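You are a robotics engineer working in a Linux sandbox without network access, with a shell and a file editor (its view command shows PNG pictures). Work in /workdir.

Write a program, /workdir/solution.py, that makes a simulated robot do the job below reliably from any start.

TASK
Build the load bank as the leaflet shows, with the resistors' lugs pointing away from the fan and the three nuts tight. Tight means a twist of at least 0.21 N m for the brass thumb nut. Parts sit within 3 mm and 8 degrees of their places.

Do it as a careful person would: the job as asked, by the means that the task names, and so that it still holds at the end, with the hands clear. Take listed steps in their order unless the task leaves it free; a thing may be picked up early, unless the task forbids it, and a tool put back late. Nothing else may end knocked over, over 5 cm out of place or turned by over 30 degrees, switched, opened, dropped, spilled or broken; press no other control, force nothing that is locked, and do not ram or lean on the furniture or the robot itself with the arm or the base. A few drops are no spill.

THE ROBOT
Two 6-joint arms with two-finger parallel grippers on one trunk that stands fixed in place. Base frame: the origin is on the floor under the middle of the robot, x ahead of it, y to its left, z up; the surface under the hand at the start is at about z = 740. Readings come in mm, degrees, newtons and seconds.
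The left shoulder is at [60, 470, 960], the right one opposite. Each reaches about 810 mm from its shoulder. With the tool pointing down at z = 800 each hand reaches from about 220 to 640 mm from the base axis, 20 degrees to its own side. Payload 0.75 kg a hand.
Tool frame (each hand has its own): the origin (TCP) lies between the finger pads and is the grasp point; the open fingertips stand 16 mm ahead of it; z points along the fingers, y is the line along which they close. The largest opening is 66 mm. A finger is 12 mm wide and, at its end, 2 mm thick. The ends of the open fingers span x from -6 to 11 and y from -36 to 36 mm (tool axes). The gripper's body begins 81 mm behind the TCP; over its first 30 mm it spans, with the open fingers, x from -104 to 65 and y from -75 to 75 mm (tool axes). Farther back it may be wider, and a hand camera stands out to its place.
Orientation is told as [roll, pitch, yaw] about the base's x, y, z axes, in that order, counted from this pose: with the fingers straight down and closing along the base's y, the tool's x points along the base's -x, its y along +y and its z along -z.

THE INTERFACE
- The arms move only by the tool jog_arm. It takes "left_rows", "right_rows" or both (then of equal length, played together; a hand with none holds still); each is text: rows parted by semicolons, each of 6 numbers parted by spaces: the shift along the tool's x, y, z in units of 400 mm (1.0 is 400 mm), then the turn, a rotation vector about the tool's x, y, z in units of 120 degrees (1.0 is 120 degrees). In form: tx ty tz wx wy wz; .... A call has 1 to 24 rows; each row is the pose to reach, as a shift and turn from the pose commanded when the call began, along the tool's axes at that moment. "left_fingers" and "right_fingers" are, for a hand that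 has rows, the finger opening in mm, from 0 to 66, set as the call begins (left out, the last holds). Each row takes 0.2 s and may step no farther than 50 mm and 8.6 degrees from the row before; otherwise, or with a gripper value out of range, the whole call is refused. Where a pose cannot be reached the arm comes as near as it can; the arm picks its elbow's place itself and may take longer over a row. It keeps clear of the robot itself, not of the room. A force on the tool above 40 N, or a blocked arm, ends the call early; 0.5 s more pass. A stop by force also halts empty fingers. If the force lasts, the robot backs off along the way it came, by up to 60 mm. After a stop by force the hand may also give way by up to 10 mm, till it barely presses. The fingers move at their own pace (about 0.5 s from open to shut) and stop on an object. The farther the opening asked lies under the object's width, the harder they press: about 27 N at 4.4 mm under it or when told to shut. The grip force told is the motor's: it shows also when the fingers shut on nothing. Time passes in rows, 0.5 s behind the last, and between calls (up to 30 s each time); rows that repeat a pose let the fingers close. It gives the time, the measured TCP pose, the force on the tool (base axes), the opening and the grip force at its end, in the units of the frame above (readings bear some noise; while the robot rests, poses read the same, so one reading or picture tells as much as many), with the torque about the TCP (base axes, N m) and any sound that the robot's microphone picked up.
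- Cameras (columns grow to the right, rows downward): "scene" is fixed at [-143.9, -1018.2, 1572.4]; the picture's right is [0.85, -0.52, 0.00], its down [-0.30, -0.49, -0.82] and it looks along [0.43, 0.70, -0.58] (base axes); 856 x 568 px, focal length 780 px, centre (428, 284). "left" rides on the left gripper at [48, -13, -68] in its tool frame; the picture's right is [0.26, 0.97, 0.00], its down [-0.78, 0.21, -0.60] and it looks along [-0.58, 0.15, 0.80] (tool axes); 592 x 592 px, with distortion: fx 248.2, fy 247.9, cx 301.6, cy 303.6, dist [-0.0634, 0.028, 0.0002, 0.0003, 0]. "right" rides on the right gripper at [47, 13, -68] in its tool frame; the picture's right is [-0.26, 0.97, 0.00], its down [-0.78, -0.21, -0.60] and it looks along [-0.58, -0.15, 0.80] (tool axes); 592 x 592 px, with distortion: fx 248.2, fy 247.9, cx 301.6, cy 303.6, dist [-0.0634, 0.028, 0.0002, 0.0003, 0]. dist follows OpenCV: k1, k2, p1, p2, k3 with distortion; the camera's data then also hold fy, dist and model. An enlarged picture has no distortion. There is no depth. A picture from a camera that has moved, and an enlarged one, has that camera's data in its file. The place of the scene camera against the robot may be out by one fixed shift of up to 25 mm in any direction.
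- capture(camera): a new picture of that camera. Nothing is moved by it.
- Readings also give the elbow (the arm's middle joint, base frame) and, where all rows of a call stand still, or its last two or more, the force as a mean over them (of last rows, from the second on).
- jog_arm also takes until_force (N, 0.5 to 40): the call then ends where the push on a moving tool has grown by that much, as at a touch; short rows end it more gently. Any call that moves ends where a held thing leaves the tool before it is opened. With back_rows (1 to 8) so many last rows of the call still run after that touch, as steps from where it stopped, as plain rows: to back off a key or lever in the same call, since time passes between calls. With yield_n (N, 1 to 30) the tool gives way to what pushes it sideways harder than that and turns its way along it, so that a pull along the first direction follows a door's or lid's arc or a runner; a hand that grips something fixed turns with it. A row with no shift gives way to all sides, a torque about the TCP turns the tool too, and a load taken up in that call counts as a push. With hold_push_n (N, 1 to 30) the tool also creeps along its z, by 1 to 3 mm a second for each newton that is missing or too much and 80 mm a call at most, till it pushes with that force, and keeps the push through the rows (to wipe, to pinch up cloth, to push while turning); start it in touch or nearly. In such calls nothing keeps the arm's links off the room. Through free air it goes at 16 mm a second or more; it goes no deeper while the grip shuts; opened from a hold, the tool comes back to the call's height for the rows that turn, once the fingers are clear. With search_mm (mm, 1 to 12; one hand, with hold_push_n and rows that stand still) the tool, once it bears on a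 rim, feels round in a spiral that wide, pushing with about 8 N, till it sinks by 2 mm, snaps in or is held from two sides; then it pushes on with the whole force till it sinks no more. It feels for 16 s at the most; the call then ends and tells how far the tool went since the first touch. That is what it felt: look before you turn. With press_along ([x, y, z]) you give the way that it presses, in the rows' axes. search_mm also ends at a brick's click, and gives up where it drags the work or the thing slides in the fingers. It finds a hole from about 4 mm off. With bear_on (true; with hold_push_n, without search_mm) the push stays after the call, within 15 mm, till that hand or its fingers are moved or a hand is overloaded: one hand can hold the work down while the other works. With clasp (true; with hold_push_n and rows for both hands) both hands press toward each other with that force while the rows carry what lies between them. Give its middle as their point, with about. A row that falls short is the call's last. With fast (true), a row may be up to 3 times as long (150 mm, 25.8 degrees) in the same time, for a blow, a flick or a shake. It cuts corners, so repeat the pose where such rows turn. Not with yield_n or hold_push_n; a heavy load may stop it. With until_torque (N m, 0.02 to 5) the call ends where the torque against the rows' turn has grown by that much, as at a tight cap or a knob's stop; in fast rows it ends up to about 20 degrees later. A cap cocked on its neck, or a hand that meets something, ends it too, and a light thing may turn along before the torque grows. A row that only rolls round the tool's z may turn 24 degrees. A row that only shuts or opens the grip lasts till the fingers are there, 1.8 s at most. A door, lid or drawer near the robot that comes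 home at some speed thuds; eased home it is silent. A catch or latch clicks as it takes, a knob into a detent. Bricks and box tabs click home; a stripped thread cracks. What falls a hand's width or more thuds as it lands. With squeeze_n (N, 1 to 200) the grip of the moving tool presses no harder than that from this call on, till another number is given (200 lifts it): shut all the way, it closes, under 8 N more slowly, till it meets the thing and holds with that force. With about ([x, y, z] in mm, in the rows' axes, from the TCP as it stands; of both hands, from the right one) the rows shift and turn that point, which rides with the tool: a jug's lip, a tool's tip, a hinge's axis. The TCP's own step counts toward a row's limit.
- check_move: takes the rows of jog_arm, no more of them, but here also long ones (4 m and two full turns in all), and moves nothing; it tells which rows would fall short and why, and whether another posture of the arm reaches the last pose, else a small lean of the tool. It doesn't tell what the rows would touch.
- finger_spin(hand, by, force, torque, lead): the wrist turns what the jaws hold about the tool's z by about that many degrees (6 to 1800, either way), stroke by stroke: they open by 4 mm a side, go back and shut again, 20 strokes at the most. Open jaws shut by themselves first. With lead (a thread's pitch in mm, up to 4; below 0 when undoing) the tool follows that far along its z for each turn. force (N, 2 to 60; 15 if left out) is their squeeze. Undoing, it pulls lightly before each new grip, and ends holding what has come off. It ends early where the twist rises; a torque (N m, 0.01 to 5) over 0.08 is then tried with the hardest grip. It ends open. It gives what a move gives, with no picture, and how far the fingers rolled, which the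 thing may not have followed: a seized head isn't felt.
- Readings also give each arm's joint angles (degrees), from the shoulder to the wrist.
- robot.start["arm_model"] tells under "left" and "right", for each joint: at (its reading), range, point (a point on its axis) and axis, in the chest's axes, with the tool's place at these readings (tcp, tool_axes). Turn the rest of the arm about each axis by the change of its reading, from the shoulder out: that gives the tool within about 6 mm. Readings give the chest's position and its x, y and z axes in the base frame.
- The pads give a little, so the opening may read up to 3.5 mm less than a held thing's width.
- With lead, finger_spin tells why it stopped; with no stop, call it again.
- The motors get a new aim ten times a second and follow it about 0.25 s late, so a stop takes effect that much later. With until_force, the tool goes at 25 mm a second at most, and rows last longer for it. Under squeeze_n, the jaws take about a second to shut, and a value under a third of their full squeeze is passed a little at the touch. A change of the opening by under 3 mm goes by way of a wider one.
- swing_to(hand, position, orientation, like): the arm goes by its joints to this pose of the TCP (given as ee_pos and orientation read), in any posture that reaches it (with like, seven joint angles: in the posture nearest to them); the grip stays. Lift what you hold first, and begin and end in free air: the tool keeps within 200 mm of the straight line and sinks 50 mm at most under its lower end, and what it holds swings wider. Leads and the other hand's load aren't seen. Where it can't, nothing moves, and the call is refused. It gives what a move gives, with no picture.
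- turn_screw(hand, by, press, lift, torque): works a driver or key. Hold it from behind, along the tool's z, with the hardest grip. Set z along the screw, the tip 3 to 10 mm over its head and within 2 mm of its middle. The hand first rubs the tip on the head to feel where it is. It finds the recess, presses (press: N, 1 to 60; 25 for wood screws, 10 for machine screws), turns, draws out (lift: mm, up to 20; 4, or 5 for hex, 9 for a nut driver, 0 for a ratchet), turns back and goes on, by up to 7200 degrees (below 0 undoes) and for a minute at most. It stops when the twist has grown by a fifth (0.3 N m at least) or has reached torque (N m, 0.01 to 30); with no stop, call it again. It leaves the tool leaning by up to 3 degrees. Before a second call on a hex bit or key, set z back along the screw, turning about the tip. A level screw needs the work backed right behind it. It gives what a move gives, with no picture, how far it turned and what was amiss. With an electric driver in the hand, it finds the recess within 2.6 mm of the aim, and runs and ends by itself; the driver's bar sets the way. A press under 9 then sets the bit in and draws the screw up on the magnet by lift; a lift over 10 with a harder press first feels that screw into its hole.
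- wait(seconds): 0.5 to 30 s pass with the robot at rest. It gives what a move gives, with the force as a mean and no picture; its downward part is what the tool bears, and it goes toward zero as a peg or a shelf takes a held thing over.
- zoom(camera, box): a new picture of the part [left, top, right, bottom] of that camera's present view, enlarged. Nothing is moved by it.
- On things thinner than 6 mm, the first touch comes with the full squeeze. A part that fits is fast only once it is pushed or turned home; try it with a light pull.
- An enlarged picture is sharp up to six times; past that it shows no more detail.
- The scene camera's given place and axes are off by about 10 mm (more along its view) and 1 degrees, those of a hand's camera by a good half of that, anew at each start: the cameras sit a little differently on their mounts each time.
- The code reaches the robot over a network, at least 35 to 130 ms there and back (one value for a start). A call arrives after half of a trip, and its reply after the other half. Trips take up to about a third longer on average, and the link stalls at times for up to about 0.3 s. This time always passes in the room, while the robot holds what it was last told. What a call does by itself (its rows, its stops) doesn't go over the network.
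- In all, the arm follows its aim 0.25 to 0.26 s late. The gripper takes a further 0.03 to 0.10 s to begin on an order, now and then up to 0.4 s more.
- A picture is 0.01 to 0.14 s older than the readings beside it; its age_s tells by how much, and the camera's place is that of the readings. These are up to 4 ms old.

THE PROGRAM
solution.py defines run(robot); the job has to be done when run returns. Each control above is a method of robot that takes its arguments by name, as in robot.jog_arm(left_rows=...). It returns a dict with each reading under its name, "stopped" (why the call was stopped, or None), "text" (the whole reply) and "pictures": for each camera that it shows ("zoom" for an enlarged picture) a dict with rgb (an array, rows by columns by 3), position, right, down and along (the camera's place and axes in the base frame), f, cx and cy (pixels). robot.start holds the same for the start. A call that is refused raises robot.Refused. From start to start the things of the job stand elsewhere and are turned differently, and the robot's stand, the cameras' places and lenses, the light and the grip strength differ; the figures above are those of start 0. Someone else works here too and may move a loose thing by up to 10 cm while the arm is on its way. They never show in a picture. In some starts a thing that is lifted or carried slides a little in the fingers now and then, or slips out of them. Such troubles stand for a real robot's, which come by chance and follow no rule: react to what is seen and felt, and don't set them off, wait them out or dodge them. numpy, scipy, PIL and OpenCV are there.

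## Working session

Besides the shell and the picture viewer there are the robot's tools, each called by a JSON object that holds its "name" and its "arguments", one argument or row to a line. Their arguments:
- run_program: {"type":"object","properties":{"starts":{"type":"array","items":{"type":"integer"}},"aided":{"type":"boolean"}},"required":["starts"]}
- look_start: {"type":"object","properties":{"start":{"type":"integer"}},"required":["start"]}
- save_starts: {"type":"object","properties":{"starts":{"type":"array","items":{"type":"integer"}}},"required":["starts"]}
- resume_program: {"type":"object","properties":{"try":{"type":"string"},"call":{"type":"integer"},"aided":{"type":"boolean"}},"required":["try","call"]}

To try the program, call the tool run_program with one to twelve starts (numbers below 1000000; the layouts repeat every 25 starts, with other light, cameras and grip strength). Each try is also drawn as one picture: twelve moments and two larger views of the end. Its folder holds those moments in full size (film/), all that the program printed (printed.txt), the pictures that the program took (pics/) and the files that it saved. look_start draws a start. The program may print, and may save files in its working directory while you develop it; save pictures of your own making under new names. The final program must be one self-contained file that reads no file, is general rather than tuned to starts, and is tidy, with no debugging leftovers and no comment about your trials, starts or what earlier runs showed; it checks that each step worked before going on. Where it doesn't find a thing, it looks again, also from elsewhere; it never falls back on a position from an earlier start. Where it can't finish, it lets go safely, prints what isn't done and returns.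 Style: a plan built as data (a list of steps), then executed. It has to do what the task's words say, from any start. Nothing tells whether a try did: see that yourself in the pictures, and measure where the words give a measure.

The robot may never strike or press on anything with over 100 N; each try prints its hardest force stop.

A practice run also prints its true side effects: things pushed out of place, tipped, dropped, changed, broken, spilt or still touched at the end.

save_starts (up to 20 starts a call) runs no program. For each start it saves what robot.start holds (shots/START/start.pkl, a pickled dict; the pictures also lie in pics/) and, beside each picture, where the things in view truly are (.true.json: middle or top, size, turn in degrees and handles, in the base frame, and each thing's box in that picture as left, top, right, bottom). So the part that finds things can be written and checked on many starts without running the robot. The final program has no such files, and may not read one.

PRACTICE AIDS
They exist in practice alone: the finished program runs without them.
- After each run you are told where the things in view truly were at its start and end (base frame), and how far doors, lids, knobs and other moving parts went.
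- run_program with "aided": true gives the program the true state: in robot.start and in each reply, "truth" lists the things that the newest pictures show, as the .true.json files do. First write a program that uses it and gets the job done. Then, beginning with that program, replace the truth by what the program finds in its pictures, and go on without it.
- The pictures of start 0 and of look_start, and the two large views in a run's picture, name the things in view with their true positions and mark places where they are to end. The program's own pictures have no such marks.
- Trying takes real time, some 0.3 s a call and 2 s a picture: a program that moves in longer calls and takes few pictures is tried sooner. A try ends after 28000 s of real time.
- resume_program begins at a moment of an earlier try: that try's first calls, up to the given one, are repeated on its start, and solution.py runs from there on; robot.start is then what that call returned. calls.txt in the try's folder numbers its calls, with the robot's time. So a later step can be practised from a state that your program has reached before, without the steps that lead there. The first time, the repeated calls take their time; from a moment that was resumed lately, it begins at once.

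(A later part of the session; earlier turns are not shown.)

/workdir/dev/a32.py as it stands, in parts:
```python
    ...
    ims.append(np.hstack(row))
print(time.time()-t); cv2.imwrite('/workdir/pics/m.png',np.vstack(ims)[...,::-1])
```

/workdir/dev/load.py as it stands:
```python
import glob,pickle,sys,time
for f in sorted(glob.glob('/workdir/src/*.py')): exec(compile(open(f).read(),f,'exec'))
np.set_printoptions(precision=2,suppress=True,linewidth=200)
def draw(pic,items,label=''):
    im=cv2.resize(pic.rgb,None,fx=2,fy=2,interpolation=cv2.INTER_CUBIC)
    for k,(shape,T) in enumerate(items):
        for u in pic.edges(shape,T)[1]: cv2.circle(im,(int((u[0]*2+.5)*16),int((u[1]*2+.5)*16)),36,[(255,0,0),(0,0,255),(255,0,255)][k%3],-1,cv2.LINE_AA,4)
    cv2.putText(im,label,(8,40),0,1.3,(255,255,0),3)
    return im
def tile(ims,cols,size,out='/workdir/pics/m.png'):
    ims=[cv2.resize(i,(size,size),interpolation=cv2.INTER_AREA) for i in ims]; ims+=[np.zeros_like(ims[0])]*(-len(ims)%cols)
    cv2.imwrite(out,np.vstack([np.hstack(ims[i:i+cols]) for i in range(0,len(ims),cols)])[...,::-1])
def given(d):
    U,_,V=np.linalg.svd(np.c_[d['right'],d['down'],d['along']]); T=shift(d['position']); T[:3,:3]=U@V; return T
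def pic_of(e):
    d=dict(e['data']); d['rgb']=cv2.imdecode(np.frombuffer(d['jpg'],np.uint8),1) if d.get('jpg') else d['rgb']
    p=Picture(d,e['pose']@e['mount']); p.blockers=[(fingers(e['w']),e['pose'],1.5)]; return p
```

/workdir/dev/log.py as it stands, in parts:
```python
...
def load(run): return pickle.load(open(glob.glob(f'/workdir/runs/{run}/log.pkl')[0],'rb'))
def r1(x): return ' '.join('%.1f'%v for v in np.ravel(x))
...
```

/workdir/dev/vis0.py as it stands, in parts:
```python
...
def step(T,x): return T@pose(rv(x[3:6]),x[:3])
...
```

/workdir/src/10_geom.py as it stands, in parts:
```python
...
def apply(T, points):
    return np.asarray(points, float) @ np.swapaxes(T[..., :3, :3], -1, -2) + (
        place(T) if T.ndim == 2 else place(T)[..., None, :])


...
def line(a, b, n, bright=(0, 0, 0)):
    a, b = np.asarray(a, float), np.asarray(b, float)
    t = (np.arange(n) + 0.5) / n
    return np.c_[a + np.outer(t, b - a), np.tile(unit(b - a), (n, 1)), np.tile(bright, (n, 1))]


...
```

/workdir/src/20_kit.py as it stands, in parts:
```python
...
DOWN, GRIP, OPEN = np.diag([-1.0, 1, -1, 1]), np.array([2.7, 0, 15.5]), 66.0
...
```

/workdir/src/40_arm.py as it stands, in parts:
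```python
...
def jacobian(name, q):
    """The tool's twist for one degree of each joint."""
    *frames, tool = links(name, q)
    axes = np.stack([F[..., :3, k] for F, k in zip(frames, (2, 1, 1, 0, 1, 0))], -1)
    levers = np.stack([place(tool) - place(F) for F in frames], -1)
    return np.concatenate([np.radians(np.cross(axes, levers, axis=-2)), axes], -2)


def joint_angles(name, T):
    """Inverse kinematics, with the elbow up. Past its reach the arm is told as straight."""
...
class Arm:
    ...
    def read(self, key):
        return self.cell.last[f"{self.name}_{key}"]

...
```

```bash
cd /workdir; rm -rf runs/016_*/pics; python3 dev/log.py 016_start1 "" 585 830
```

```text
## upper bush on the right rod
777 589 r register q0.83 n113 -0.4 0.4 0.1 -0.2 -0.0 0.1
779 589 r sight q0.98 0.6 0.0 -0.0 -0.0 -0.1 0.0
780 589 r inspect quality=0.98 count=66.47 miss=[ 0.64 -0.02  0.08]
## tie bar over the rods
782 589 l leg tie bar c2.5 [ 75. 250.  12.][45. 45.] seat
788 596 l register q1.00 n71 2.4 -1.7 0.0 -0.2 0.1 -0.3
792 599 l register q0.91 n83 0.3 0.2 -1.0 -0.2 0.0 0.1
794 599 l sight q0.99 0.3 -0.6 0.6 0.2 -0.0 -0.2
799 605 l at grasp 0.0 0.2 -0.1 1.1 -0.2 -0.3 F[10. -2. -3.]
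800 607 l shut w33.5 f29.7
803 609 l hold q0.96 0.1 -0.1 -0.1 1.2 0.3 1.0
807 614 l register q1.00 n22 0.6 -1.5 -0.3 -0.1 -0.0 -0.1
809 614 l hold q0.98 -0.1 0.0 0.1 0.2 -0.1 0.2
810 614 l register q1.00 n22 0.8 -1.7 -0.4 0.0 -0.0 -0.2
812 617 - event what=stopped in row 3 (left hand): the force on the tool passed its limit at 40 N (the readings are from after the stop); the commanded pose is now the measured one|
817 625 l register q0.95 n60 0.9 -0.3 0.4 -0.1 0.1 -0.0
819 625 l hold q0.97 0.1 -0.0 -0.0 -0.1 0.4 0.0
822 628 l descend 0.5 -0.5 1.4 -0.1 -0.2 0.0 F[ 8. -1.  6.]
824 630 l descend 1.5 -0.9 4.7 -0.2 -0.5 -0.0 F[-21.   8.  10.]
827 633 l leg tie bar c3.4 [ 77. 249.   0.][45. 45.] seat
831 640 l register q0.90 n110 -0.2 0.1 0.2 0.0 0.0 -0.1
835 643 l register q0.83 n131 -0.2 0.9 0.2 0.0 0.2 -0.2
837 643 l sight q0.46 0.8 -1.6 9.5 2.7 0.3 1.4
843 650 l at grasp -0.0 -0.7 0.3 1.1 -0.3 -0.0 F[ 5. -0. -1.]
844 652 l shut w33.4 f29.9
847 654 l hold q0.84 -2.8 0.1 -0.9 -0.2 -2.6 1.5
851 659 l register q0.00 n0 0.0 0.0 0.0 0.0 0.0 -0.0
853 659 l hold q0.99 0.7 -0.0 -0.8 0.3 -0.1 -0.3
857 665 l register q0.90 n82 -0.6 0.1 0.9 0.2 0.1 0.1
859 665 l hold q0.98 0.0 -0.1 -0.0 0.1 0.1 -0.1
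862 669 l descend 3.8 -1.1 11.0 -0.4 -0.9 0.2 F[-25.  10.  13.]
865 672 l leg tie bar c4.0 [ 81. 248.   1.][30. 30.] seat
869 681 l register q1.00 n73 0.5 -1.2 -0.4 -0.0 0.1 -0.1
873 683 l register q1.00 n17 -0.1 0.0 -0.0 0.0 0.0 -0.1
875 683 l sight q0.99 -0.2 2.3 11.8 0.1 -1.6 0.0
879 687 l at grasp -0.0 0.5 -0.1 0.8 -0.1 -0.1 F[ 3.  0. -1.]
880 688 l shut w33.4 f29.9
883 690 l hold q0.94 0.2 0.3 0.4 -0.5 0.3 0.1
887 695 l register q0.71 n42 0.7 0.1 1.1 -0.2 -0.2 -0.2
889 695 l hold q0.98 -0.1 0.0 0.1 0.2 0.0 0.1
890 695 l register q0.69 n39 0.6 -0.6 0.1 0.1 -0.0 -0.0
893 698 l lined up -0.3 0.5 -1.1 -0.2 -0.1 0.2 F[ 18. -16.  -3.]
895 698 l hold q1.00 -0.0 0.0 0.1 0.0 -0.1 0.0
897 700 l plunge 0.9 -0.5 -13.1 0.4 0.2 -0.1 F[ 6. -6.  5.]
899 700 l hold q1.00 0.4 -0.2 -0.7 1.8 0.5 1.0
900 700 l led in beside=0.87 depth=8.71 turned=2.06
902 702 l descend 0.2 -0.3 1.4 -0.2 -0.1 -0.1 F[ 12. -11.   7.]
904 702 l hold q0.99 0.1 -0.0 -0.2 0.1 0.2 0.1
908 706 l register q0.77 n82 0.3 -1.2 0.8 0.2 0.3 0.0
910 706 l sight q0.99 0.5 -0.3 -0.7 -0.2 -0.9 -0.1
911 706 l inspect quality=0.99 count=139.0 miss=[ 0.58 -0.71  0.98]
## nut tight on the left rod
913 706 r leg nut c0.4 [-143.  -83.    0.][15. 15.] seat
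919 716 r register q0.92 n94 -1.1 -0.1 -0.4 -0.1 -0.2 -0.1
923 718 r register q1.00 n52 0.5 -0.1 0.4 0.0 -0.0 0.0
925 718 r sight q0.78 0.0 0.9 1.0 0.8 0.1 -0.0
929 723 r at grasp -0.2 0.6 0.2 0.3 0.3 0.1 F[-7. -9.  1.]
930 724 r shut w26.5 f29.6
933 726 r hold q0.82 -0.6 -0.0 0.7 -0.0 -0.5 0.1
937 734 r register q0.98 n56 1.0 0.8 0.7 -0.1 0.1 0.2
939 734 r hold q0.84 0.1 0.0 0.0 -0.1 -0.2 0.1
940 734 r register q0.00 n0 0.0 0.0 0.0 -0.0 0.0 -0.0
945 740 r lined up 0.2 -0.3 -2.2 0.0 -0.2 -0.2 F[-16. -15.  -3.]
947 740 r hold q0.83 0.2 -0.0 -0.2 0.2 0.3 -0.2
949 741 r plunge 0.5 1.2 -4.9 -0.0 0.0 0.1 F[-20. -19.   0.]
952 744 r hold q0.84 0.8 -0.0 -0.5 0.2 3.8 -0.2
953 744 r led in beside=0.38 depth=4.28 turned=4.04
957 747 r register q0.73 n38 1.2 0.9 0.7 0.6 -0.7 0.5
959 747 r sight q0.75 0.1 0.4 -3.6 -1.2 1.2 -0.0
960 747 r inspect quality=0.75 count=94.3 miss=[0.38 4.35 1.72]
964 752 r register q0.71 n57 -1.2 -2.0 -0.3 -0.1 -0.0 0.3
966 752 r sight q0.75 0.7 1.2 -1.6 -0.7 -0.0 0.0
973 760 r sight q0.76 -0.4 -0.2 -0.5 -0.3 0.0 -0.0
978 767 r nut grip gap=5.95 left=0.96 force=30.6
980 768 r plunge 0.0 0.0 0.0 0.0 0.0 -0.0 F[-7. -9.  3.]
981 775 r stroke 7 4 4 11 12 3 5 off 0.6 1.1 -7.3 w26.6
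982 779 - event what=stopped in row 12 (right hand): the force on the tool passed its limit at 40 N (the readings are from after the stop); the commanded pose is now the measured on|
983 780 - event what=stopped (right hand): the force on the tool passed its limit at 40 N (the readings are from after the stop); the commanded pose is now the measured one|
988 786 r register q0.72 n52 7.8 8.5 0.7 0.5 -0.4 -4.5
990 786 r sight q0.71 0.0 0.3 -1.7 -0.4 0.2 0.0
998 795 r sight q0.72 1.9 0.5 0.9 -0.5 -0.5 -0.0
1008 805 r sight q0.74 0.2 -0.1 -1.3 -0.2 -0.2 -0.0
1018 816 r sight q0.74 0.6 0.9 1.4 -0.1 -0.5 0.0
1027 826 r nut grip gap=5.22 left=9.31 force=30.2
1029 828 r plunge -0.1 -0.0 -0.1 -0.1 0.0 -0.2 F[12. 11. 14.]
1030 830 - event what=stopped in row 2 (right hand): the force on the tool passed its limit at 40 N (the readings are from after the stop); the commanded pose is now the measured one|
```

View /workdir/runs/016_start1/film.png

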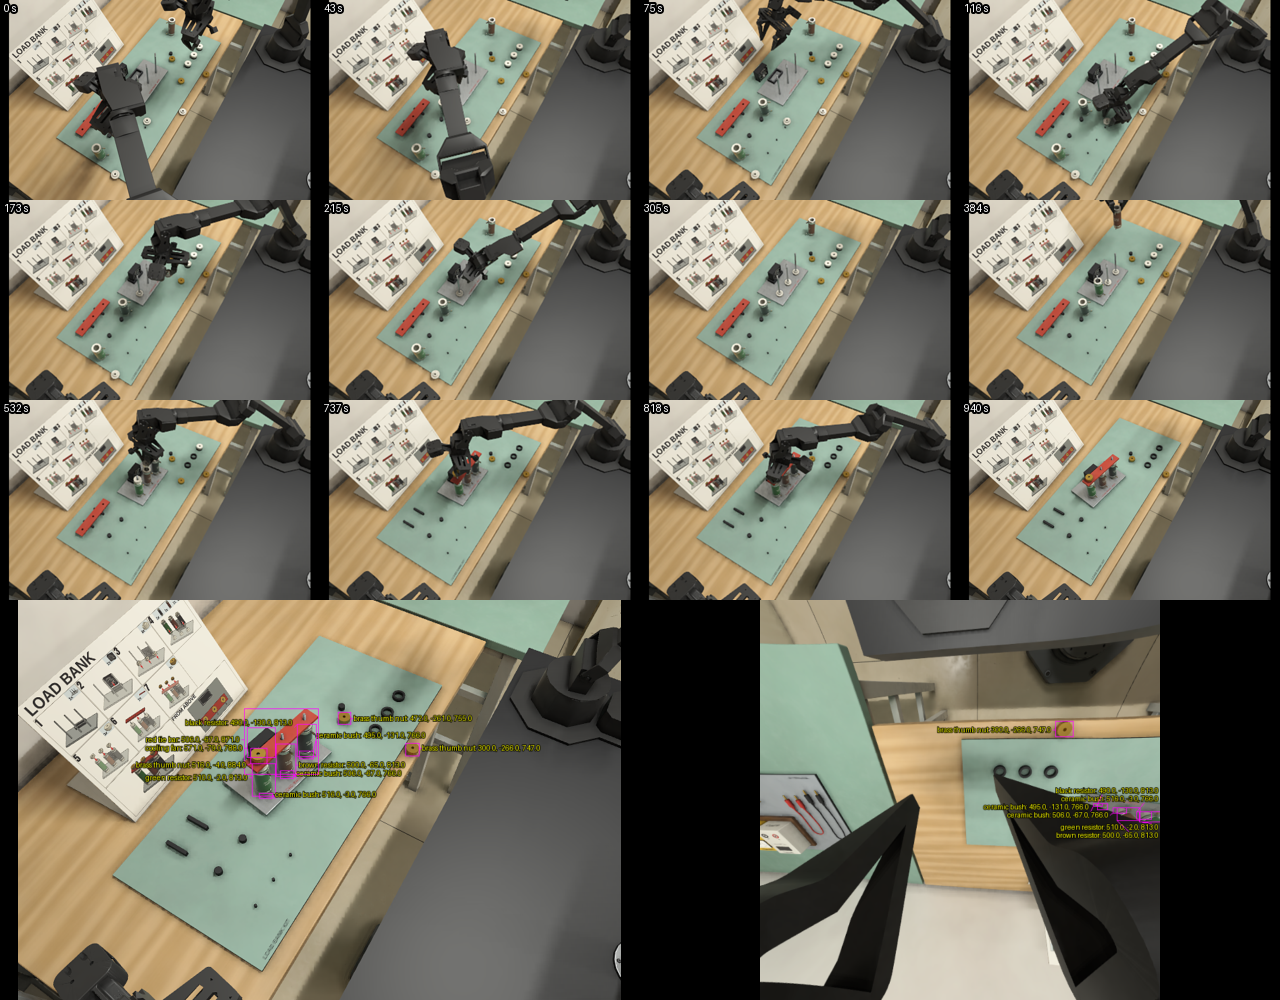

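```bash
cd /workdir; cat > dev/det.py <<'E'
# det.py RUN i0 i1 : every entry with joints, command lead and force
exec(open('/workdir/dev/log.py').read().split("if __name__")[0])
L=load(sys.argv[1])
for i in range(int(sys.argv[2]),int(sys.argv[3])+1):
    e=L[i]
    if 'reading' not in e: print(i,e['kind'],e['what'][:60]); continue
    if e['kind'] in('picture','hold','sight'): continue
    q=joint_angles(e['h'],e['reading']); c=joint_angles(e['h'],e['command'])-q if e['command'] is not None else np.zeros(6)
    print(i,'%.0f'%e['t'],e['kind'][:8],'tip',r1(apply(e['pose'],GRIP)),'q',q.round(),'lead',r1(c),'F',np.round(e['F']),('step '+r1(e['step'])) if e['kind']=='trim' else '')
E
python3 dev/det.py 016_start1 804 816; python3 dev/det.py 016_start1 960 990
```

```text
804 609 travel tip 74.1 251.7 55.2 q [-16.  55.  61. -51.  59. -83.] lead 0.1 -3.3 -0.0 -0.5 0.3 0.0 F [16. -6. -9.] 
805 614 follow tip -24.5 0.8 156.8 q [ -43.   63.   24.  -35.   63. -127.] lead -0.1 -0.4 -1.2 -0.1 0.4 -0.1 F [-20.  20.  -1.] 
807 614 register tip -24.5 0.8 156.8 q [ -43.   63.   24.  -35.   63. -127.] lead -0.1 -0.4 -1.2 -0.1 0.4 -0.1 F [-20.  20.  -1.] 
810 614 register tip -24.5 0.8 156.8 q [ -43.   63.   24.  -35.   63. -127.] lead -0.1 -0.4 -1.2 -0.1 0.4 -0.1 F [-20.  20.  -1.] 
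811 615 follow tip -25.0 0.3 134.0 q [ -43.   64.   27.  -37.   61. -125.] lead 0.2 -1.3 -0.8 -0.2 0.6 -0.4 F [-14.  10.  -6.] 
812 event stopped in row 3 (left hand): the force on the tool passed i
813 620 follow tip -24.9 1.1 164.5 q [ -43.   63.   22.  -34.   65. -129.] lead 0.1 0.4 -3.0 0.3 1.2 -1.0 F [-19.  17.  -2.] 
814 620 travel tip -24.9 1.1 164.5 q [ -43.   63.   22.  -34.   65. -129.] lead 0.1 0.4 -3.0 0.3 1.2 -1.0 F [-19.  17.  -2.] 
815 625 follow tip 75.0 251.2 43.0 q [-16.  57.  58. -50.  60. -84.] lead 0.0 -0.5 -0.0 -0.5 -0.4 0.3 F [-9.  3.  4.] 
960 747 inspect tip -27.4 62.4 161.0 q [ 41.  58.  22.  15.  89. -47.] lead -0.1 -0.1 -2.0 0.0 0.6 0.1 F [-20. -16.  -3.] 
961 747 travel tip -27.4 62.4 161.0 q [ 41.  58.  22.  15.  89. -47.] lead -0.1 -0.1 -2.0 0.0 0.6 0.1 F [-20. -16.  -3.] 
962 752 follow tip -21.7 65.9 167.2 q [  44.   52.   33.    5.   81. -159.] lead 0.2 -0.0 -0.8 -0.0 0.4 -0.1 F [3. 0. 5.] 
964 752 register tip -21.7 65.9 167.2 q [  44.   52.   33.    5.   81. -159.] lead 0.2 -0.0 -0.8 -0.0 0.4 -0.1 F [3. 0. 5.] 
967 754 follow tip -23.6 66.9 146.5 q [  44.   52.   36.    5.   79. -159.] lead 0.1 -0.6 -1.0 -0.0 0.2 0.1 F [-19. -19.  -4.] 
968 755 trim tip -22.5 67.0 157.5 q [  44.   52.   35.    5.   80. -159.] lead 0.0 -1.4 -0.9 -0.3 -0.1 0.2 F [-15. -14.  -7.] step 0.0 0.0 -1.4 -0.2 0.9 0.4
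969 756 trim tip -22.5 67.1 149.5 q [  44.   52.   36.    5.   79. -159.] lead -0.0 -2.0 -0.3 0.0 -0.1 -0.1 F [ 4.  4. -1.] step 0.0 0.0 0.7 0.0 -0.8 0.0
970 757 trim tip -21.5 67.9 156.8 q [  44.   51.   36.    5.   79. -159.] lead 0.0 -3.0 -0.2 0.0 -0.1 -0.0 F [24. 23.  3.] step 0.0 -0.4 0.0 0.0 0.0 0.0
971 759 follow tip -22.6 67.0 137.4 q [  44.   51.   39.    5.   76. -159.] lead -0.0 0.0 -1.5 0.1 0.8 -0.2 F [9. 9. 6.] 
974 761 trim tip -21.6 67.7 142.4 q [  44.   51.   39.    5.   76. -159.] lead 0.0 -2.9 -0.4 -0.0 0.2 0.0 F [27. 26.  2.] step 0.0 -0.2 0.0 0.0 0.0 0.0
975 762 trim tip -21.9 67.6 137.4 q [  44.   51.   39.    5.   76. -158.] lead -0.0 -0.8 -0.0 0.0 -0.3 0.4 F [-18. -17.  -2.] step 0.0 0.3 0.0 0.0 0.0 1.0
976 764 trim tip -22.6 66.2 141.5 q [  44.   51.   38.    5.   77. -158.] lead 0.0 -3.3 0.4 0.1 -0.8 -0.3 F [-5. -6. -8.] step 0.0 -0.2 0.0 0.0 0.2 -0.3
977 765 trim tip -22.6 67.3 138.4 q [  44.   51.   38.    5.   77. -159.] lead 0.0 -0.3 -0.8 0.2 -0.1 -0.3 F [-9. -9.  1.] step 0.0 0.2 0.0 0.2 -0.4 -0.6
978 767 nut grip tip -22.8 67.6 137.4 q [  44.   52.   38.    5.   77. -159.] lead -0.0 -0.5 -0.5 0.2 -0.3 -0.0 F [-19. -20.   0.] 
979 768 trim tip -22.8 67.6 137.4 q [  44.   52.   38.    5.   77. -159.] lead 0.0 -0.2 -0.4 0.0 -0.0 -0.0 F [-7. -9.  3.] step 0.0 0.2 0.0 0.0 0.0 0.0
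980 768 plunge tip -22.8 67.6 137.4 q [  44.   52.   38.    5.   77. -159.] lead 0.0 -0.2 -0.4 0.0 -0.0 -0.0 F [-7. -9.  3.] 
981 775 stroke tip -23.0 69.8 132.4 q [ 44.  52.  38.   5.  76. 161.] lead 0.0 -0.8 -0.2 0.1 0.4 0.8 F [12. 11.  6.] 
982 event stopped in row 12 (right hand): the force on the tool passed
983 event stopped (right hand): the force on the tool passed its limit
984 782 follow tip -47.3 68.8 155.7 q [ 46.  53.  31.   6.  86. -56.] lead -0.6 -0.9 -0.7 -0.2 -1.0 -0.9 F [-23. -23.  -5.] 
985 782 travel tip -47.3 68.8 155.7 q [ 46.  53.  31.   6.  86. -56.] lead -0.6 -0.9 -0.7 -0.2 -1.0 -0.9 F [-23. -23.  -5.] 
986 786 follow tip -27.5 68.1 161.0 q [  45.   51.   35.    5.   81. -157.] lead -0.6 -3.7 0.6 -0.1 -1.5 -1.1 F [25. 26.  3.] 
988 786 register tip -27.5 68.1 161.0 q [  45.   51.   35.    5.   81. -157.] lead -0.6 -3.7 0.6 -0.1 -1.5 -1.1 F [25. 26.  3.] 
```

```bash
cd /workdir; cat > dev/b1.py <<'E'
exec(open('/workdir/dev/log.py').read().split("if __name__")[0])
rows=[]
for run in sys.argv[1:]:
    L=load(run); last={}
    for e in L:
        if 'reading' not in e or e['command'] is None: last={}; continue
        q=joint_angles(e['h'],e['reading']); c=joint_angles(e['h'],e['command'])
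        if e['kind'] in('follow','trim') and e['h'] in last:
            q0,c0=last[e['h']]
            lever=np.abs(jacobian(e['h'],q)[2])
            rows.append(np.r_[int(run.split('start')[1]),e['h']=='left',e['kind']=='trim',q0,c0,q,c,lever,e['w']<35])
        last[e['h']]=q,c
R=np.array(rows); np.save('/tmp/moves.npy',R); print(R.shape)
im=np.full((900,1500,3),255,np.uint8)
for j,(k,x0) in enumerate(((1,0),(2,500),(4,1000))):
    dq=R[:,15+k]-R[:,3+k]; lead=R[:,21+k]-R[:,15+k]; lev=R[:,27+k]
    for row in (0,1):
        for g in range(-4,3):
            y=int(row*450+130-g*75); cv2.line(im,(x0,y),(x0+490,y),(220,220,220)); cv2.putText(im,str(g),(x0,y),0,.4,(0,0,0))
        for d,l,v,t in zip(dq,lead,lev,R[:,2]):
            if t!=row: continue
            col=(150,150,150) if abs(d)<0.05 else (0,0,255) if d>0 else (255,0,0)
            cv2.circle(im,(int(x0+20+v/(13,9.5,4)[j]*460),int(row*450+130-l*75)),2,col,-1)
cv2.imwrite('pics/m.png',im)
E
python3 dev/b1.py 016_start1 016_start3 016_start5 016_start12
```

```text
(2329, 34)
```

View /workdir/pics/m.png

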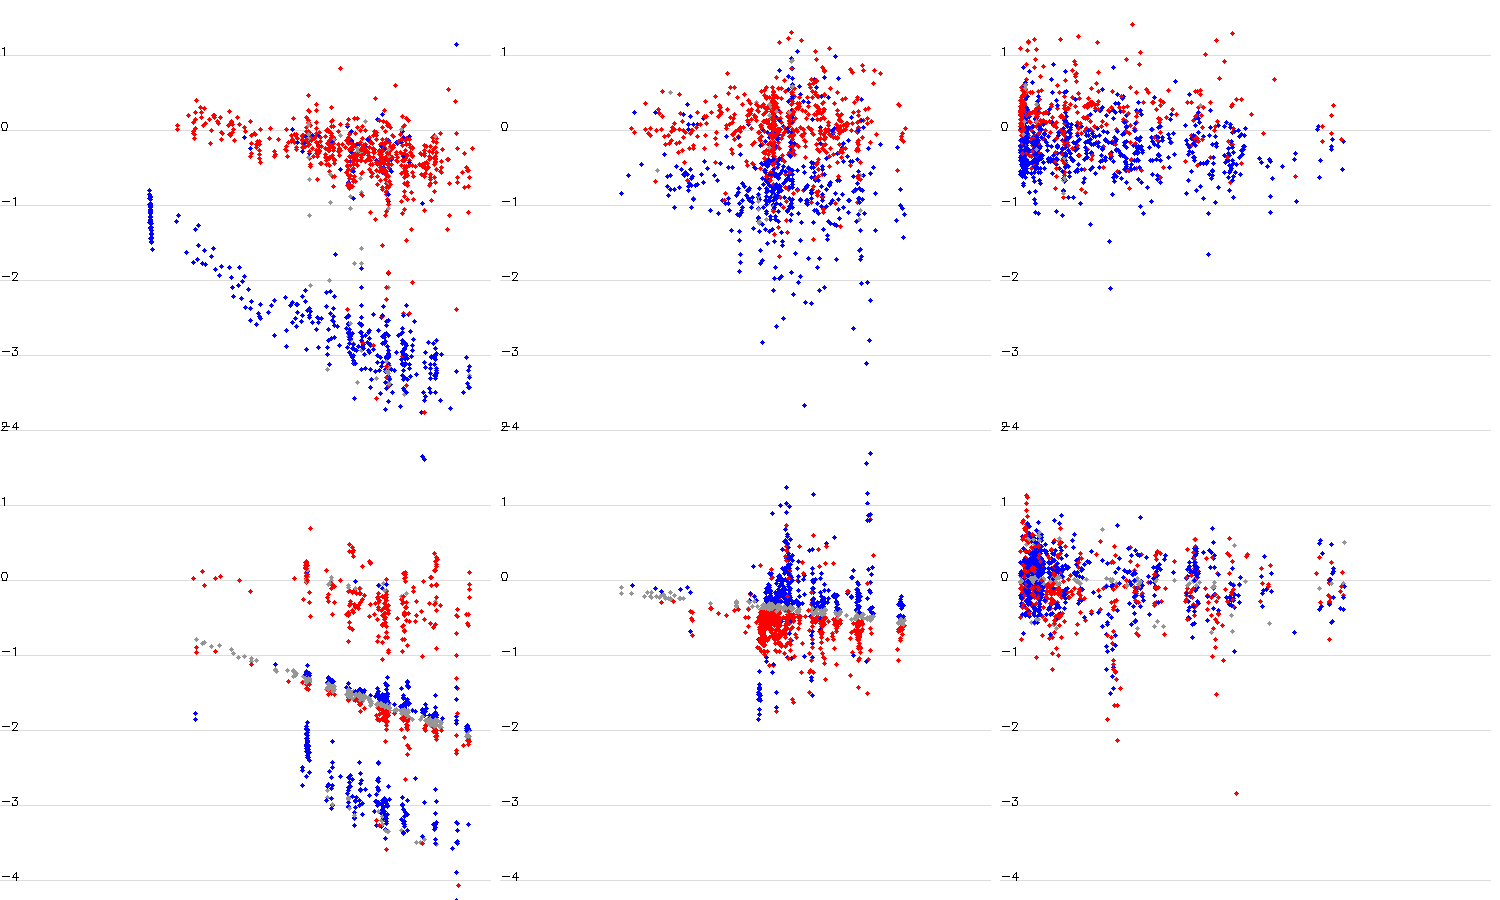

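```bash
cd /workdir; cat > dev/b2.py <<'E'
exec(open('/workdir/dev/load.py').read())
R=np.load('/tmp/moves.npy')
S,H,TR=R[:,0],R[:,1],R[:,2]; q0,c0,q,c,lev=(R[:,3+6*k:9+6*k] for k in range(5))
mid=np.c_[0*S,-0.163*lev[:,1],-0.07*lev[:,2],0*S,-0.03*lev[:,4],0*S]; half=np.c_[0*S+.15,.46+.083*lev[:,1],0*S+.48,0*S+.25,0*S+.3,0*S+.2]
want=c-mid-q0; way=np.sign(want)*(np.abs(want)>half*0.9); step=want-way*half; dq=q-q0
im=np.full((900,1500,3),255,np.uint8)
for k in range(6):
    x0,y0=(k%3)*500+250,(k//3)*450+225
    for g in np.arange(-1.5,1.6,.5):
        cv2.line(im,(int(x0+g*140),y0-215),(int(x0+g*140),y0+215),(225,225,225)); cv2.line(im,(x0-215,int(y0+g*140)),(x0+215,int(y0+g*140)),(225,225,225))
    cv2.line(im,(x0-215,y0+215),(x0+215,y0-215),(0,0,0))
    m=(TR==1)&(np.abs(step[:,k])<1.5)
    for a,b,w,s,e in zip(step[m,k],dq[m,k],way[m,k],way[m,1],q[m,2]):
        if w==0: a=np.random.uniform(-.03,.03)
        cv2.circle(im,(int(x0+a*140),int(y0-np.clip(b,-1.55,1.55)*140)),2,(0,0,255) if e<45 else (255,0,0),-1)
    for name,mm in (('trim',m&(way[:,k]!=0)),('idle',m&(way[:,k]==0)),('follow',(TR==0)&(np.abs(dq[:,k])>0.8))):
        r=(dq-step*(way!=0))[mm,k]*np.where(way[mm,k]==0,1,way[mm,k]); print(k,name,mm.sum(),'over %.2f sd %.2f mad %.2f'%(np.median(r),r.std(),1.48*np.median(np.abs(r-np.median(r)))),end=' | ')
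    print()
cv2.imwrite('pics/m.png',im)
for k in (1,2):
  for s in np.unique(S):
    for h in (0,1):
        o=[]
        for w in (1,-1):
            mm=(S==s)&(H==h)&(way[:,k]==w)&(np.abs(dq[:,k])>0.3); r=(dq-step)[mm,k]; o.append('%d %.2f+-%.2f'%(mm.sum(),np.median(r),1.48*np.median(np.abs(r-np.median(r)))))
        print(k,s,h,o)
E
python3 dev/b2.py
```

```text
0 trim 28 over -0.04 sd 0.18 mad 0.09 | 0 idle 1204 over 0.00 sd 0.05 mad 0.02 | 0 follow 304 over 0.00 sd 0.16 mad 0.12 | 
1 trim 432 over -0.05 sd 0.30 mad 0.25 | 1 idle 771 over -0.01 sd 0.10 mad 0.05 | 1 follow 751 over 0.04 sd 0.71 mad 0.25 | 
2 trim 101 over 0.16 sd 0.72 mad 0.68 | 2 idle 1099 over 0.03 sd 0.34 mad 0.16 | 2 follow 791 over 0.06 sd 0.55 mad 0.37 | 
3 trim 454 over 0.04 sd 0.22 mad 0.21 | 3 idle 765 over -0.00 sd 0.12 mad 0.07 | 3 follow 425 over 0.10 sd 0.25 mad 0.21 | 
4 trim 589 over 0.12 sd 0.38 mad 0.33 | 4 idle 617 over -0.01 sd 0.28 mad 0.19 | 4 follow 932 over 0.08 sd 0.36 mad 0.29 | 
5 trim 726 over -0.06 sd 0.26 mad 0.25 | 5 idle 462 over 0.01 sd 0.20 mad 0.09 | 5 follow 704 over -0.03 sd 0.46 mad 0.34 | 
1 1.0 0 ['106 0.09+-0.26', '73 -0.04+-0.31']
1 1.0 1 ['40 -0.11+-0.22', '23 -0.05+-0.44']
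1 3.0 0 ['96 0.05+-0.22', '67 -0.12+-0.26']
1 3.0 1 ['82 0.06+-0.20', '48 -0.19+-0.33']
1 5.0 0 ['124 -0.09+-0.22', '96 -0.20+-0.21']
1 5.0 1 ['50 -0.00+-0.26', '31 -0.07+-0.28']
1 12.0 0 ['130 -0.04+-0.18', '73 0.02+-0.28']
1 12.0 1 ['95 -0.05+-0.26', '59 -0.15+-0.19']
2 1.0 0 ['114 -0.08+-0.35', '71 -0.22+-0.46']
2 1.0 1 ['31 0.09+-0.49', '30 -0.05+-0.41']
2 3.0 0 ['76 0.16+-0.31', '48 0.07+-0.47']
2 3.0 1 ['73 0.04+-0.41', '53 -0.15+-0.38']
2 5.0 0 ['90 0.13+-0.35', '82 0.12+-0.42']
2 5.0 1 ['40 -0.10+-0.32', '32 -0.08+-0.62']
2 12.0 0 ['121 0.11+-0.27', '85 -0.25+-0.42']
2 12.0 1 ['65 0.01+-0.33', '52 -0.06+-0.40']
```

View /workdir/pics/m.png

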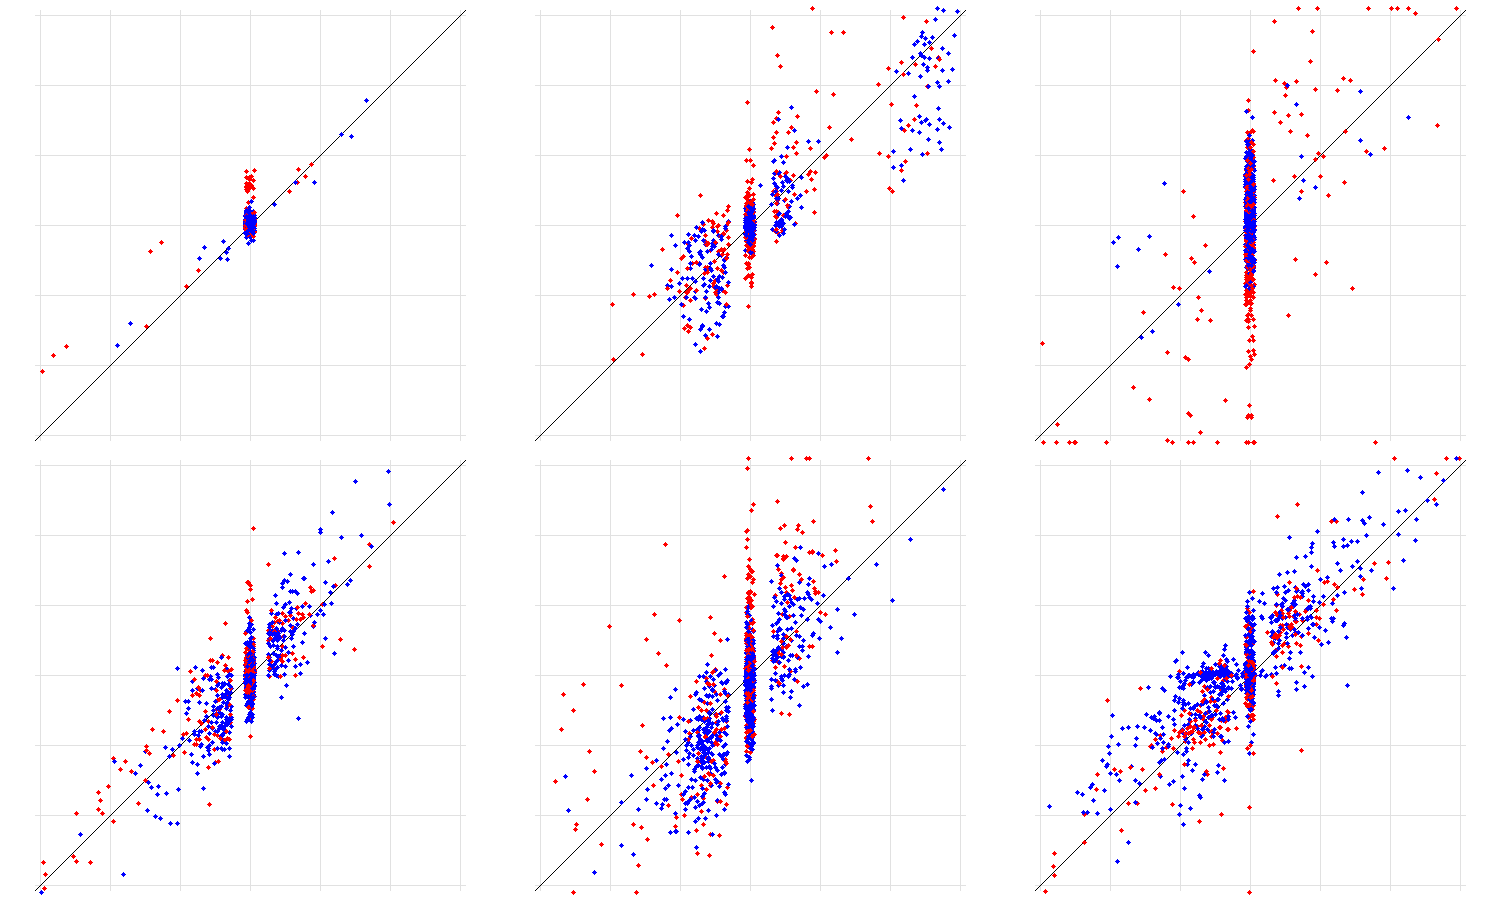

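```bash
cd /workdir; cat > dev/b3.py <<'E'
exec(open('/workdir/dev/load.py').read())
R=np.load('/tmp/moves.npy')
S,H,TR=R[:,0],R[:,1],R[:,2]; q0,c0,q,c,lev=(R[:,3+6*k:9+6*k] for k in range(5))
mid=np.c_[0*S,-0.163*lev[:,1],-0.07*lev[:,2],0*S,-0.03*lev[:,4],0*S]; half=np.c_[0*S+.15,.46+.083*lev[:,1],0*S+.48,0*S+.25,0*S+.3,0*S+.2]
want=c-mid-q0; way=np.sign(want)*(np.abs(want)>half*0.9); step=(want-way*half)*(way!=0); dq=q-q0; r=dq-step
for lo,hi in((20,42),(42,55),(55,70),(70,150)):
  for name,m in (('trim sh idle',(TR==1)&(way[:,1]==0)),('trim sh move',(TR==1)&(way[:,1]!=0)),('follow',(TR==0)&(np.abs(dq[:,1])>.8)&(np.abs(dq[:,2])>.8)&(np.abs(dq[:,4])>.8))):
    m=m&(q[:,2]>lo)&(q[:,2]<hi)&(np.abs(r).max(1)<2.5)
    C=np.corrcoef(r[m].T)
    tw=np.array([jacobian('left',a)@b for a,b in zip(q[m],r[m])]); rad=np.c_[np.cos(np.radians(q[m,0])),np.sin(np.radians(q[m,0]))]
    print(lo,hi,name,m.sum(),'sd',r[m].std(0),'corr se %.2f sw %.2f ew %.2f'%(C[1,2],C[1,4],C[2,4]),'tool rad %.2f tan %.2f z %.2f'%((tw[:,:2]*rad).sum(1).std(),(tw[:,1]*rad[:,0]-tw[:,0]*rad[:,1]).std(),tw[:,2].std()))
# serial correlation in consecutive trims
m=(TR[1:]==1)&(TR[:-1]==1)&(np.abs(q0[1:]-q[:-1]).max(1)<1e-6)&(np.abs(r[1:]).max(1)<2.5)&(np.abs(r[:-1]).max(1)<2.5)
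print('serial',[round(np.corrcoef(r[1:][m,k],r[:-1][m,k])[0,1],2) for k in range(6)])
dc=c-c0
m=(TR==1)&(way[:,2]==0)&(np.abs(r).max(1)<2.5)
A=np.c_[dc[m],(c0-q0-mid)[m],np.ones(m.sum())]
for k in (2,4):
    x=np.linalg.lstsq(A,r[m,k],rcond=None)[0]; print(k,x,r[m,k].std(),(r[m,k]-A@x).std())
E
python3 dev/b3.py; grep -n "" runs/016_start1/calls.txt | sed -n 560,566p | cut -c1-300
```

```text
20 42 trim sh idle 182 sd [0.12 0.17 0.57 0.16 0.48 0.29] corr se -0.05 sw 0.05 ew -0.62 tool rad 1.56 tan 1.49 z 3.57
20 42 trim sh move 157 sd [0.06 0.3  0.53 0.17 0.41 0.24] corr se -0.56 sw 0.62 ew -0.78 tool rad 0.98 tan 0.75 z 3.05
20 42 follow 112 sd [0.08 0.67 0.73 0.18 0.45 0.25] corr se -0.44 sw 0.33 ew -0.88 tool rad 1.05 tan 0.96 z 6.56
42 55 trim sh idle 168 sd [0.02 0.08 0.27 0.21 0.29 0.22] corr se -0.33 sw 0.03 ew -0.64 tool rad 0.87 tan 0.54 z 1.38
42 55 trim sh move 97 sd [0.04 0.32 0.22 0.16 0.3  0.19] corr se -0.46 sw 0.59 ew -0.55 tool rad 0.89 tan 0.50 z 3.46
42 55 follow 104 sd [0.09 0.6  0.61 0.23 0.41 0.24] corr se -0.30 sw 0.25 ew -0.84 tool rad 1.25 tan 0.95 z 5.91
55 70 trim sh idle 144 sd [0.03 0.05 0.15 0.17 0.2  0.21] corr se -0.53 sw 0.19 ew -0.66 tool rad 0.52 tan 0.48 z 0.69
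55 70 trim sh move 86 sd [0.03 0.25 0.16 0.11 0.21 0.16] corr se -0.27 sw 0.44 ew -0.59 tool rad 0.70 tan 0.42 z 2.46
55 70 follow 116 sd [0.07 0.56 0.47 0.21 0.34 0.2 ] corr se -0.15 sw 0.07 ew -0.82 tool rad 1.49 tan 0.80 z 5.52
70 150 trim sh idle 277 sd [0.03 0.04 0.15 0.14 0.21 0.21] corr se -0.32 sw 0.05 ew -0.69 tool rad 0.59 tan 0.38 z 0.70
70 150 trim sh move 121 sd [0.04 0.22 0.25 0.12 0.22 0.2 ] corr se -0.39 sw 0.51 ew -0.73 tool rad 0.93 tan 0.30 z 2.01
70 150 follow 247 sd [0.16 0.52 0.28 0.2  0.26 0.27] corr se -0.17 sw -0.02 ew -0.72 tool rad 1.48 tan 0.90 z 4.42
serial [np.float64(0.7), np.float64(0.02), np.float64(0.07), np.float64(0.06), np.float64(0.27), np.float64(0.43)]
2 [ 0.1   0.02 -6.24 -0.02  0.03 -0.01 -0.02 -0.04 -6.45  0.08 -0.01 -0.04  0.02] 0.28437983209117385 0.2696674025348511
4 [ -0.17  -0.14 -72.12   0.02  -0.06   0.03  -0.44  -0.11 -72.06  -0.14  -0.19   0.03  -0.05] 0.2948930392626599 0.2511430738938096
560:560 771.6 s jog_arm
561:561 773.0 s jog_arm
562:562 774.0 s jog_arm
563:563 775.0 s jog_arm
564:564 776.2 s jog_arm
565:565 779.0 s jog_arm
566:566 780.2 s swing_to
```

```bash
cd /workdir; cat > dev/base.py <<'E'
# base.py RUN.. : when the base (by the fan's truth) moved
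exec(open('/workdir/dev/log.py').read().split("if __name__")[0])
for run in sys.argv[1:]:
    L=load(run); last=None; out=[]
    for i,e in enumerate(L):
        for t in e.get('truth') or []:
            if 'load bank base' in t['name']:
                v=np.r_[t['middle'][:2],t['turn'] if 'turn' in t else t['turned']]
                if last is not None and np.abs(v-last).max()>0.6: out.append('%d(%s) %s'%(i,e['tag'][:3]+e['tag'].split()[-2][0],r1(v-last)))
                if last is None or np.abs(v-last).max()>0.6: last=v
    print(run,out)
E
python3 - <<'E'
exec(open('/workdir/dev/log.py').read().split("if __name__")[0])
L=load('016_start3')
T=[e['truth'] for e in L if e.get('truth')]
print(len(T)); print(T[5][:2]); print(sorted({t['name'] for x in T[40:] for t in x}))
E
```

```text
319
[{'name': 'ceramic bush', 'centre': [596.0, -52.0, 756.0], 'size': [30.0, 30.0, 17.0], 'yaw': -128.0, 'tilt': 0, 'foot_top_z': [748.0, 765.0]}, {'name': 'ceramic bush', 'centre': [345.0, -220.0, 758.0], 'size': [30.0, 30.0, 17.0], 'yaw': 180.0, 'tilt': 180, 'foot_top_z': [750.0, 767.0]}]
['black resistor', 'brass thumb nut', 'brown resistor', 'ceramic bush', 'cooling fan', 'green resistor', 'load bank base', 'load bank kit board', 'load bank leaflet', 'red tie bar']
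```

```bash
cd /workdir; python3 dev/log.py 016_start3 "leg,event,led in,inspect,nut grip,stroke,pull,nut done,plunge" 620 1240 | cut -c1-150
```

```text
## tie bar over the rods
800 624 l plunge 0.6 -0.1 -12.4 0.5 0.4 0.1 F[-9.  9.  1.]
803 624 l led in beside=0.19 depth=9.88 turned=0.62
814 629 l inspect quality=0.99 count=150.0 miss=[ 0.8  -0.56  0.44]
## nut tight on the left rod
816 629 l leg nut c0.3 [-177.   86.    0.][8. 8.] seat
831 647 - event what=stopped in row 7 (left hand): the held thing left the tool; the commanded pose is now the measured one|
839 652 l leg nut c0.3 [-179.   86.    0.][8. 8.] seat
869 675 l plunge 0.6 -0.6 -8.4 0.3 0.3 0.0 F[0. 0. 6.]
873 677 l led in beside=0.18 depth=8.33 turned=0.45
880 681 l inspect quality=0.73 count=90.78 miss=[0.4  6.1  0.86]
895 698 l nut grip gap=6.6 left=0.36 force=32.8
897 699 l plunge 0.2 -0.0 -0.0 -0.0 -0.0 -0.0 F[-16.  19.   0.]
898 706 l stroke 5 8 3 3 3 1 2 off 0.5 -0.4 -3.7 w26.5
907 719 l nut grip gap=5.28 left=0.7 force=33.0
909 720 l plunge 0.3 0.0 -0.1 -0.1 -0.0 0.0 F[ 1. -1.  7.]
910 727 l stroke 5 2 -2 2 1 5 2 off 0.2 -0.5 -3.5 w26.0
921 740 l nut grip gap=4.23 left=0.7 force=33.4
922 747 l stroke 3 3 2 6 3 3 3 off -0.2 -0.2 0.4 w26.3
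935 763 l nut grip gap=3.14 left=0.59 force=33.1
936 770 l stroke 3 5 2 5 2 5 1 off -0.1 0.2 3.0 w25.9
944 780 l nut grip gap=2.51 left=0.85 force=33.0
945 787 l stroke 7 1 0 4 6 2 6 off 0.3 -0.5 -3.0 w26.1
954 800 l nut grip gap=1.46 left=0.8 force=33.2
955 809 - event what=stopped in row 1 (left hand): the held thing left the tool; the commanded pose is now the measured one|
956 810 - event what=stopped (left hand): the held thing left the tool; the commanded pose is now the measured one|
974 830 l nut grip gap=0.84 left=0.69 force=32.8
976 831 l plunge 0.1 0.1 -0.1 0.1 0.1 -0.0 F[-10.  11.   5.]
977 839 l stroke 6 5 5 5 5 2 5 5 12 19 off 0.9 1.4 -4.2 w26.6
980 844 - event what=stopped in row 3 (left hand): the force on the tool passed its limit at 40 N (the readings are from after the stop); the commande
992 856 l nut grip gap=1.17 left=0.83 force=32.9
994 857 l plunge 0.0 0.0 0.0 -0.1 -0.0 0.1 F[ 7. -8. 10.]
995 859 l stroke 19 51 off 0.0 -0.2 -0.9 w27.0
1007 872 l nut grip gap=0.52 left=0.46 force=33.1
1018 879 l pull 0 2 -6 1 20 20 13 7 -3 -5 20 off -0.5 0.2 -0.5 w26.5 free 0.15
1025 888 l nut grip gap=0.5 left=0.48 force=33.0
1030 891 l pull 0 2 -4 -9 18 off -0.2 0.1 -0.3 w26.4 free 0.15
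1034 897 l nut grip gap=0.09 left=0.88 force=33.1
1036 898 l plunge 0.2 0.0 0.0 -0.0 0.1 -0.0 F[-2.  1.  6.]
1037 899 l stroke 46 off 0.8 -0.8 -0.2 w26.8
1068 932 l nut grip gap=0.15 left=1.19 force=33.4
1080 941 l pull 0 7 4 -6 1 25 15 10 6 -7 0 18 off -0.2 -0.4 1.1 w26.2 free 0.15
1086 948 l nut grip gap=-0.09 left=0.82 force=32.8
1098 957 l pull 0 6 0 -8 -2 22 13 13 6 -5 1 24 off 1.0 -0.8 -1.3 w26.5 free 0.15
1106 966 l nut grip gap=0.36 left=0.88 force=33.0
1125 981 l pull 0 18 4 -5 -7 17 19 20 7 0 -10 13 34 20 14 6 -3 16 32 off 0.7 -1.0 0.3 w26.6 free 0.15
1127 985 l nut done best=0.28 gap=0.36
## nut tight on the middle rod
1129 985 r leg nut c0.2 [-183. -267.    0.][8. 8.] seat
1149 1006 - event what=stopped in row 1 (right hand): the held thing left the tool; the commanded pose is now the measured one|
1151 1008 l leg nut c0.6 [137. 184.   0.][22. 22.] seat
1182 1024 l leg nut c0.6 [127. 188.  -2.][23. 22.] seat
1234 1058 l plunge 0.4 -0.8 -14.2 0.4 0.5 0.2 F[-16.  18.  -4.]
1237 1058 l led in beside=0.26 depth=6.91 turned=2.52
1244 1062 l inspect quality=0.81 count=102.0 miss=[0.68 6.39 0.12]
1267 1090 r nut grip gap=6.43 left=1.1 force=32.8
1269 1091 r plunge 0.1 -0.0 0.0 -0.1 0.0 -0.0 F[-19. -21.  -0.]
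1270 1098 r stroke 2 6 4 1 4 6 4 off -0.4 -0.2 -2.9 w26.1
1276 1106 r nut grip gap=5.36 left=0.8 force=33.2
1278 1107 r plunge 0.2 -0.1 -0.2 -0.1 -0.0 -0.0 F[-13. -14.   0.]
1279 1113 r stroke 3 0 2 5 1 2 0 off 0.2 0.1 -0.3 w26.8
1298 1137 r nut grip gap=4.66 left=0.55 force=32.5
1299 1144 r stroke 6 2 0 1 8 4 4 off -1.1 -0.2 1.0 w27.1
1305 1153 r nut grip gap=4.03 left=0.82 force=33.2
1306 1160 r stroke 4 2 4 7 2 2 0 off 0.2 0.9 -0.9 w26.3
1312 1170 r nut grip gap=2.77 left=0.97 force=33.1
1313 1177 r stroke 2 0 1 4 7 0 3 off -0.3 0.3 -0.3 w26.2
1323 1191 r nut grip gap=2.07 left=0.77 force=32.9
1324 1202 r stroke 5 3 3 1 1 0 4 4 5 4 1 7 5 4 off 0.1 0.6 0.2 w26.7
1327 1208 r nut grip gap=0.96 left=0.91 force=33.0
1328 1216 r stroke 2 1 5 4 0 6 3 5 13 26 off -1.3 0.1 -0.3 w26.2
1333 1223 r nut grip gap=0.44 left=0.98 force=33.2
1337 1225 r pull 0 19 28 33 off 0.0 -0.0 0.2 w26.7 free 0.04
1339 1229 r nut done best=0.31 gap=0.44
```

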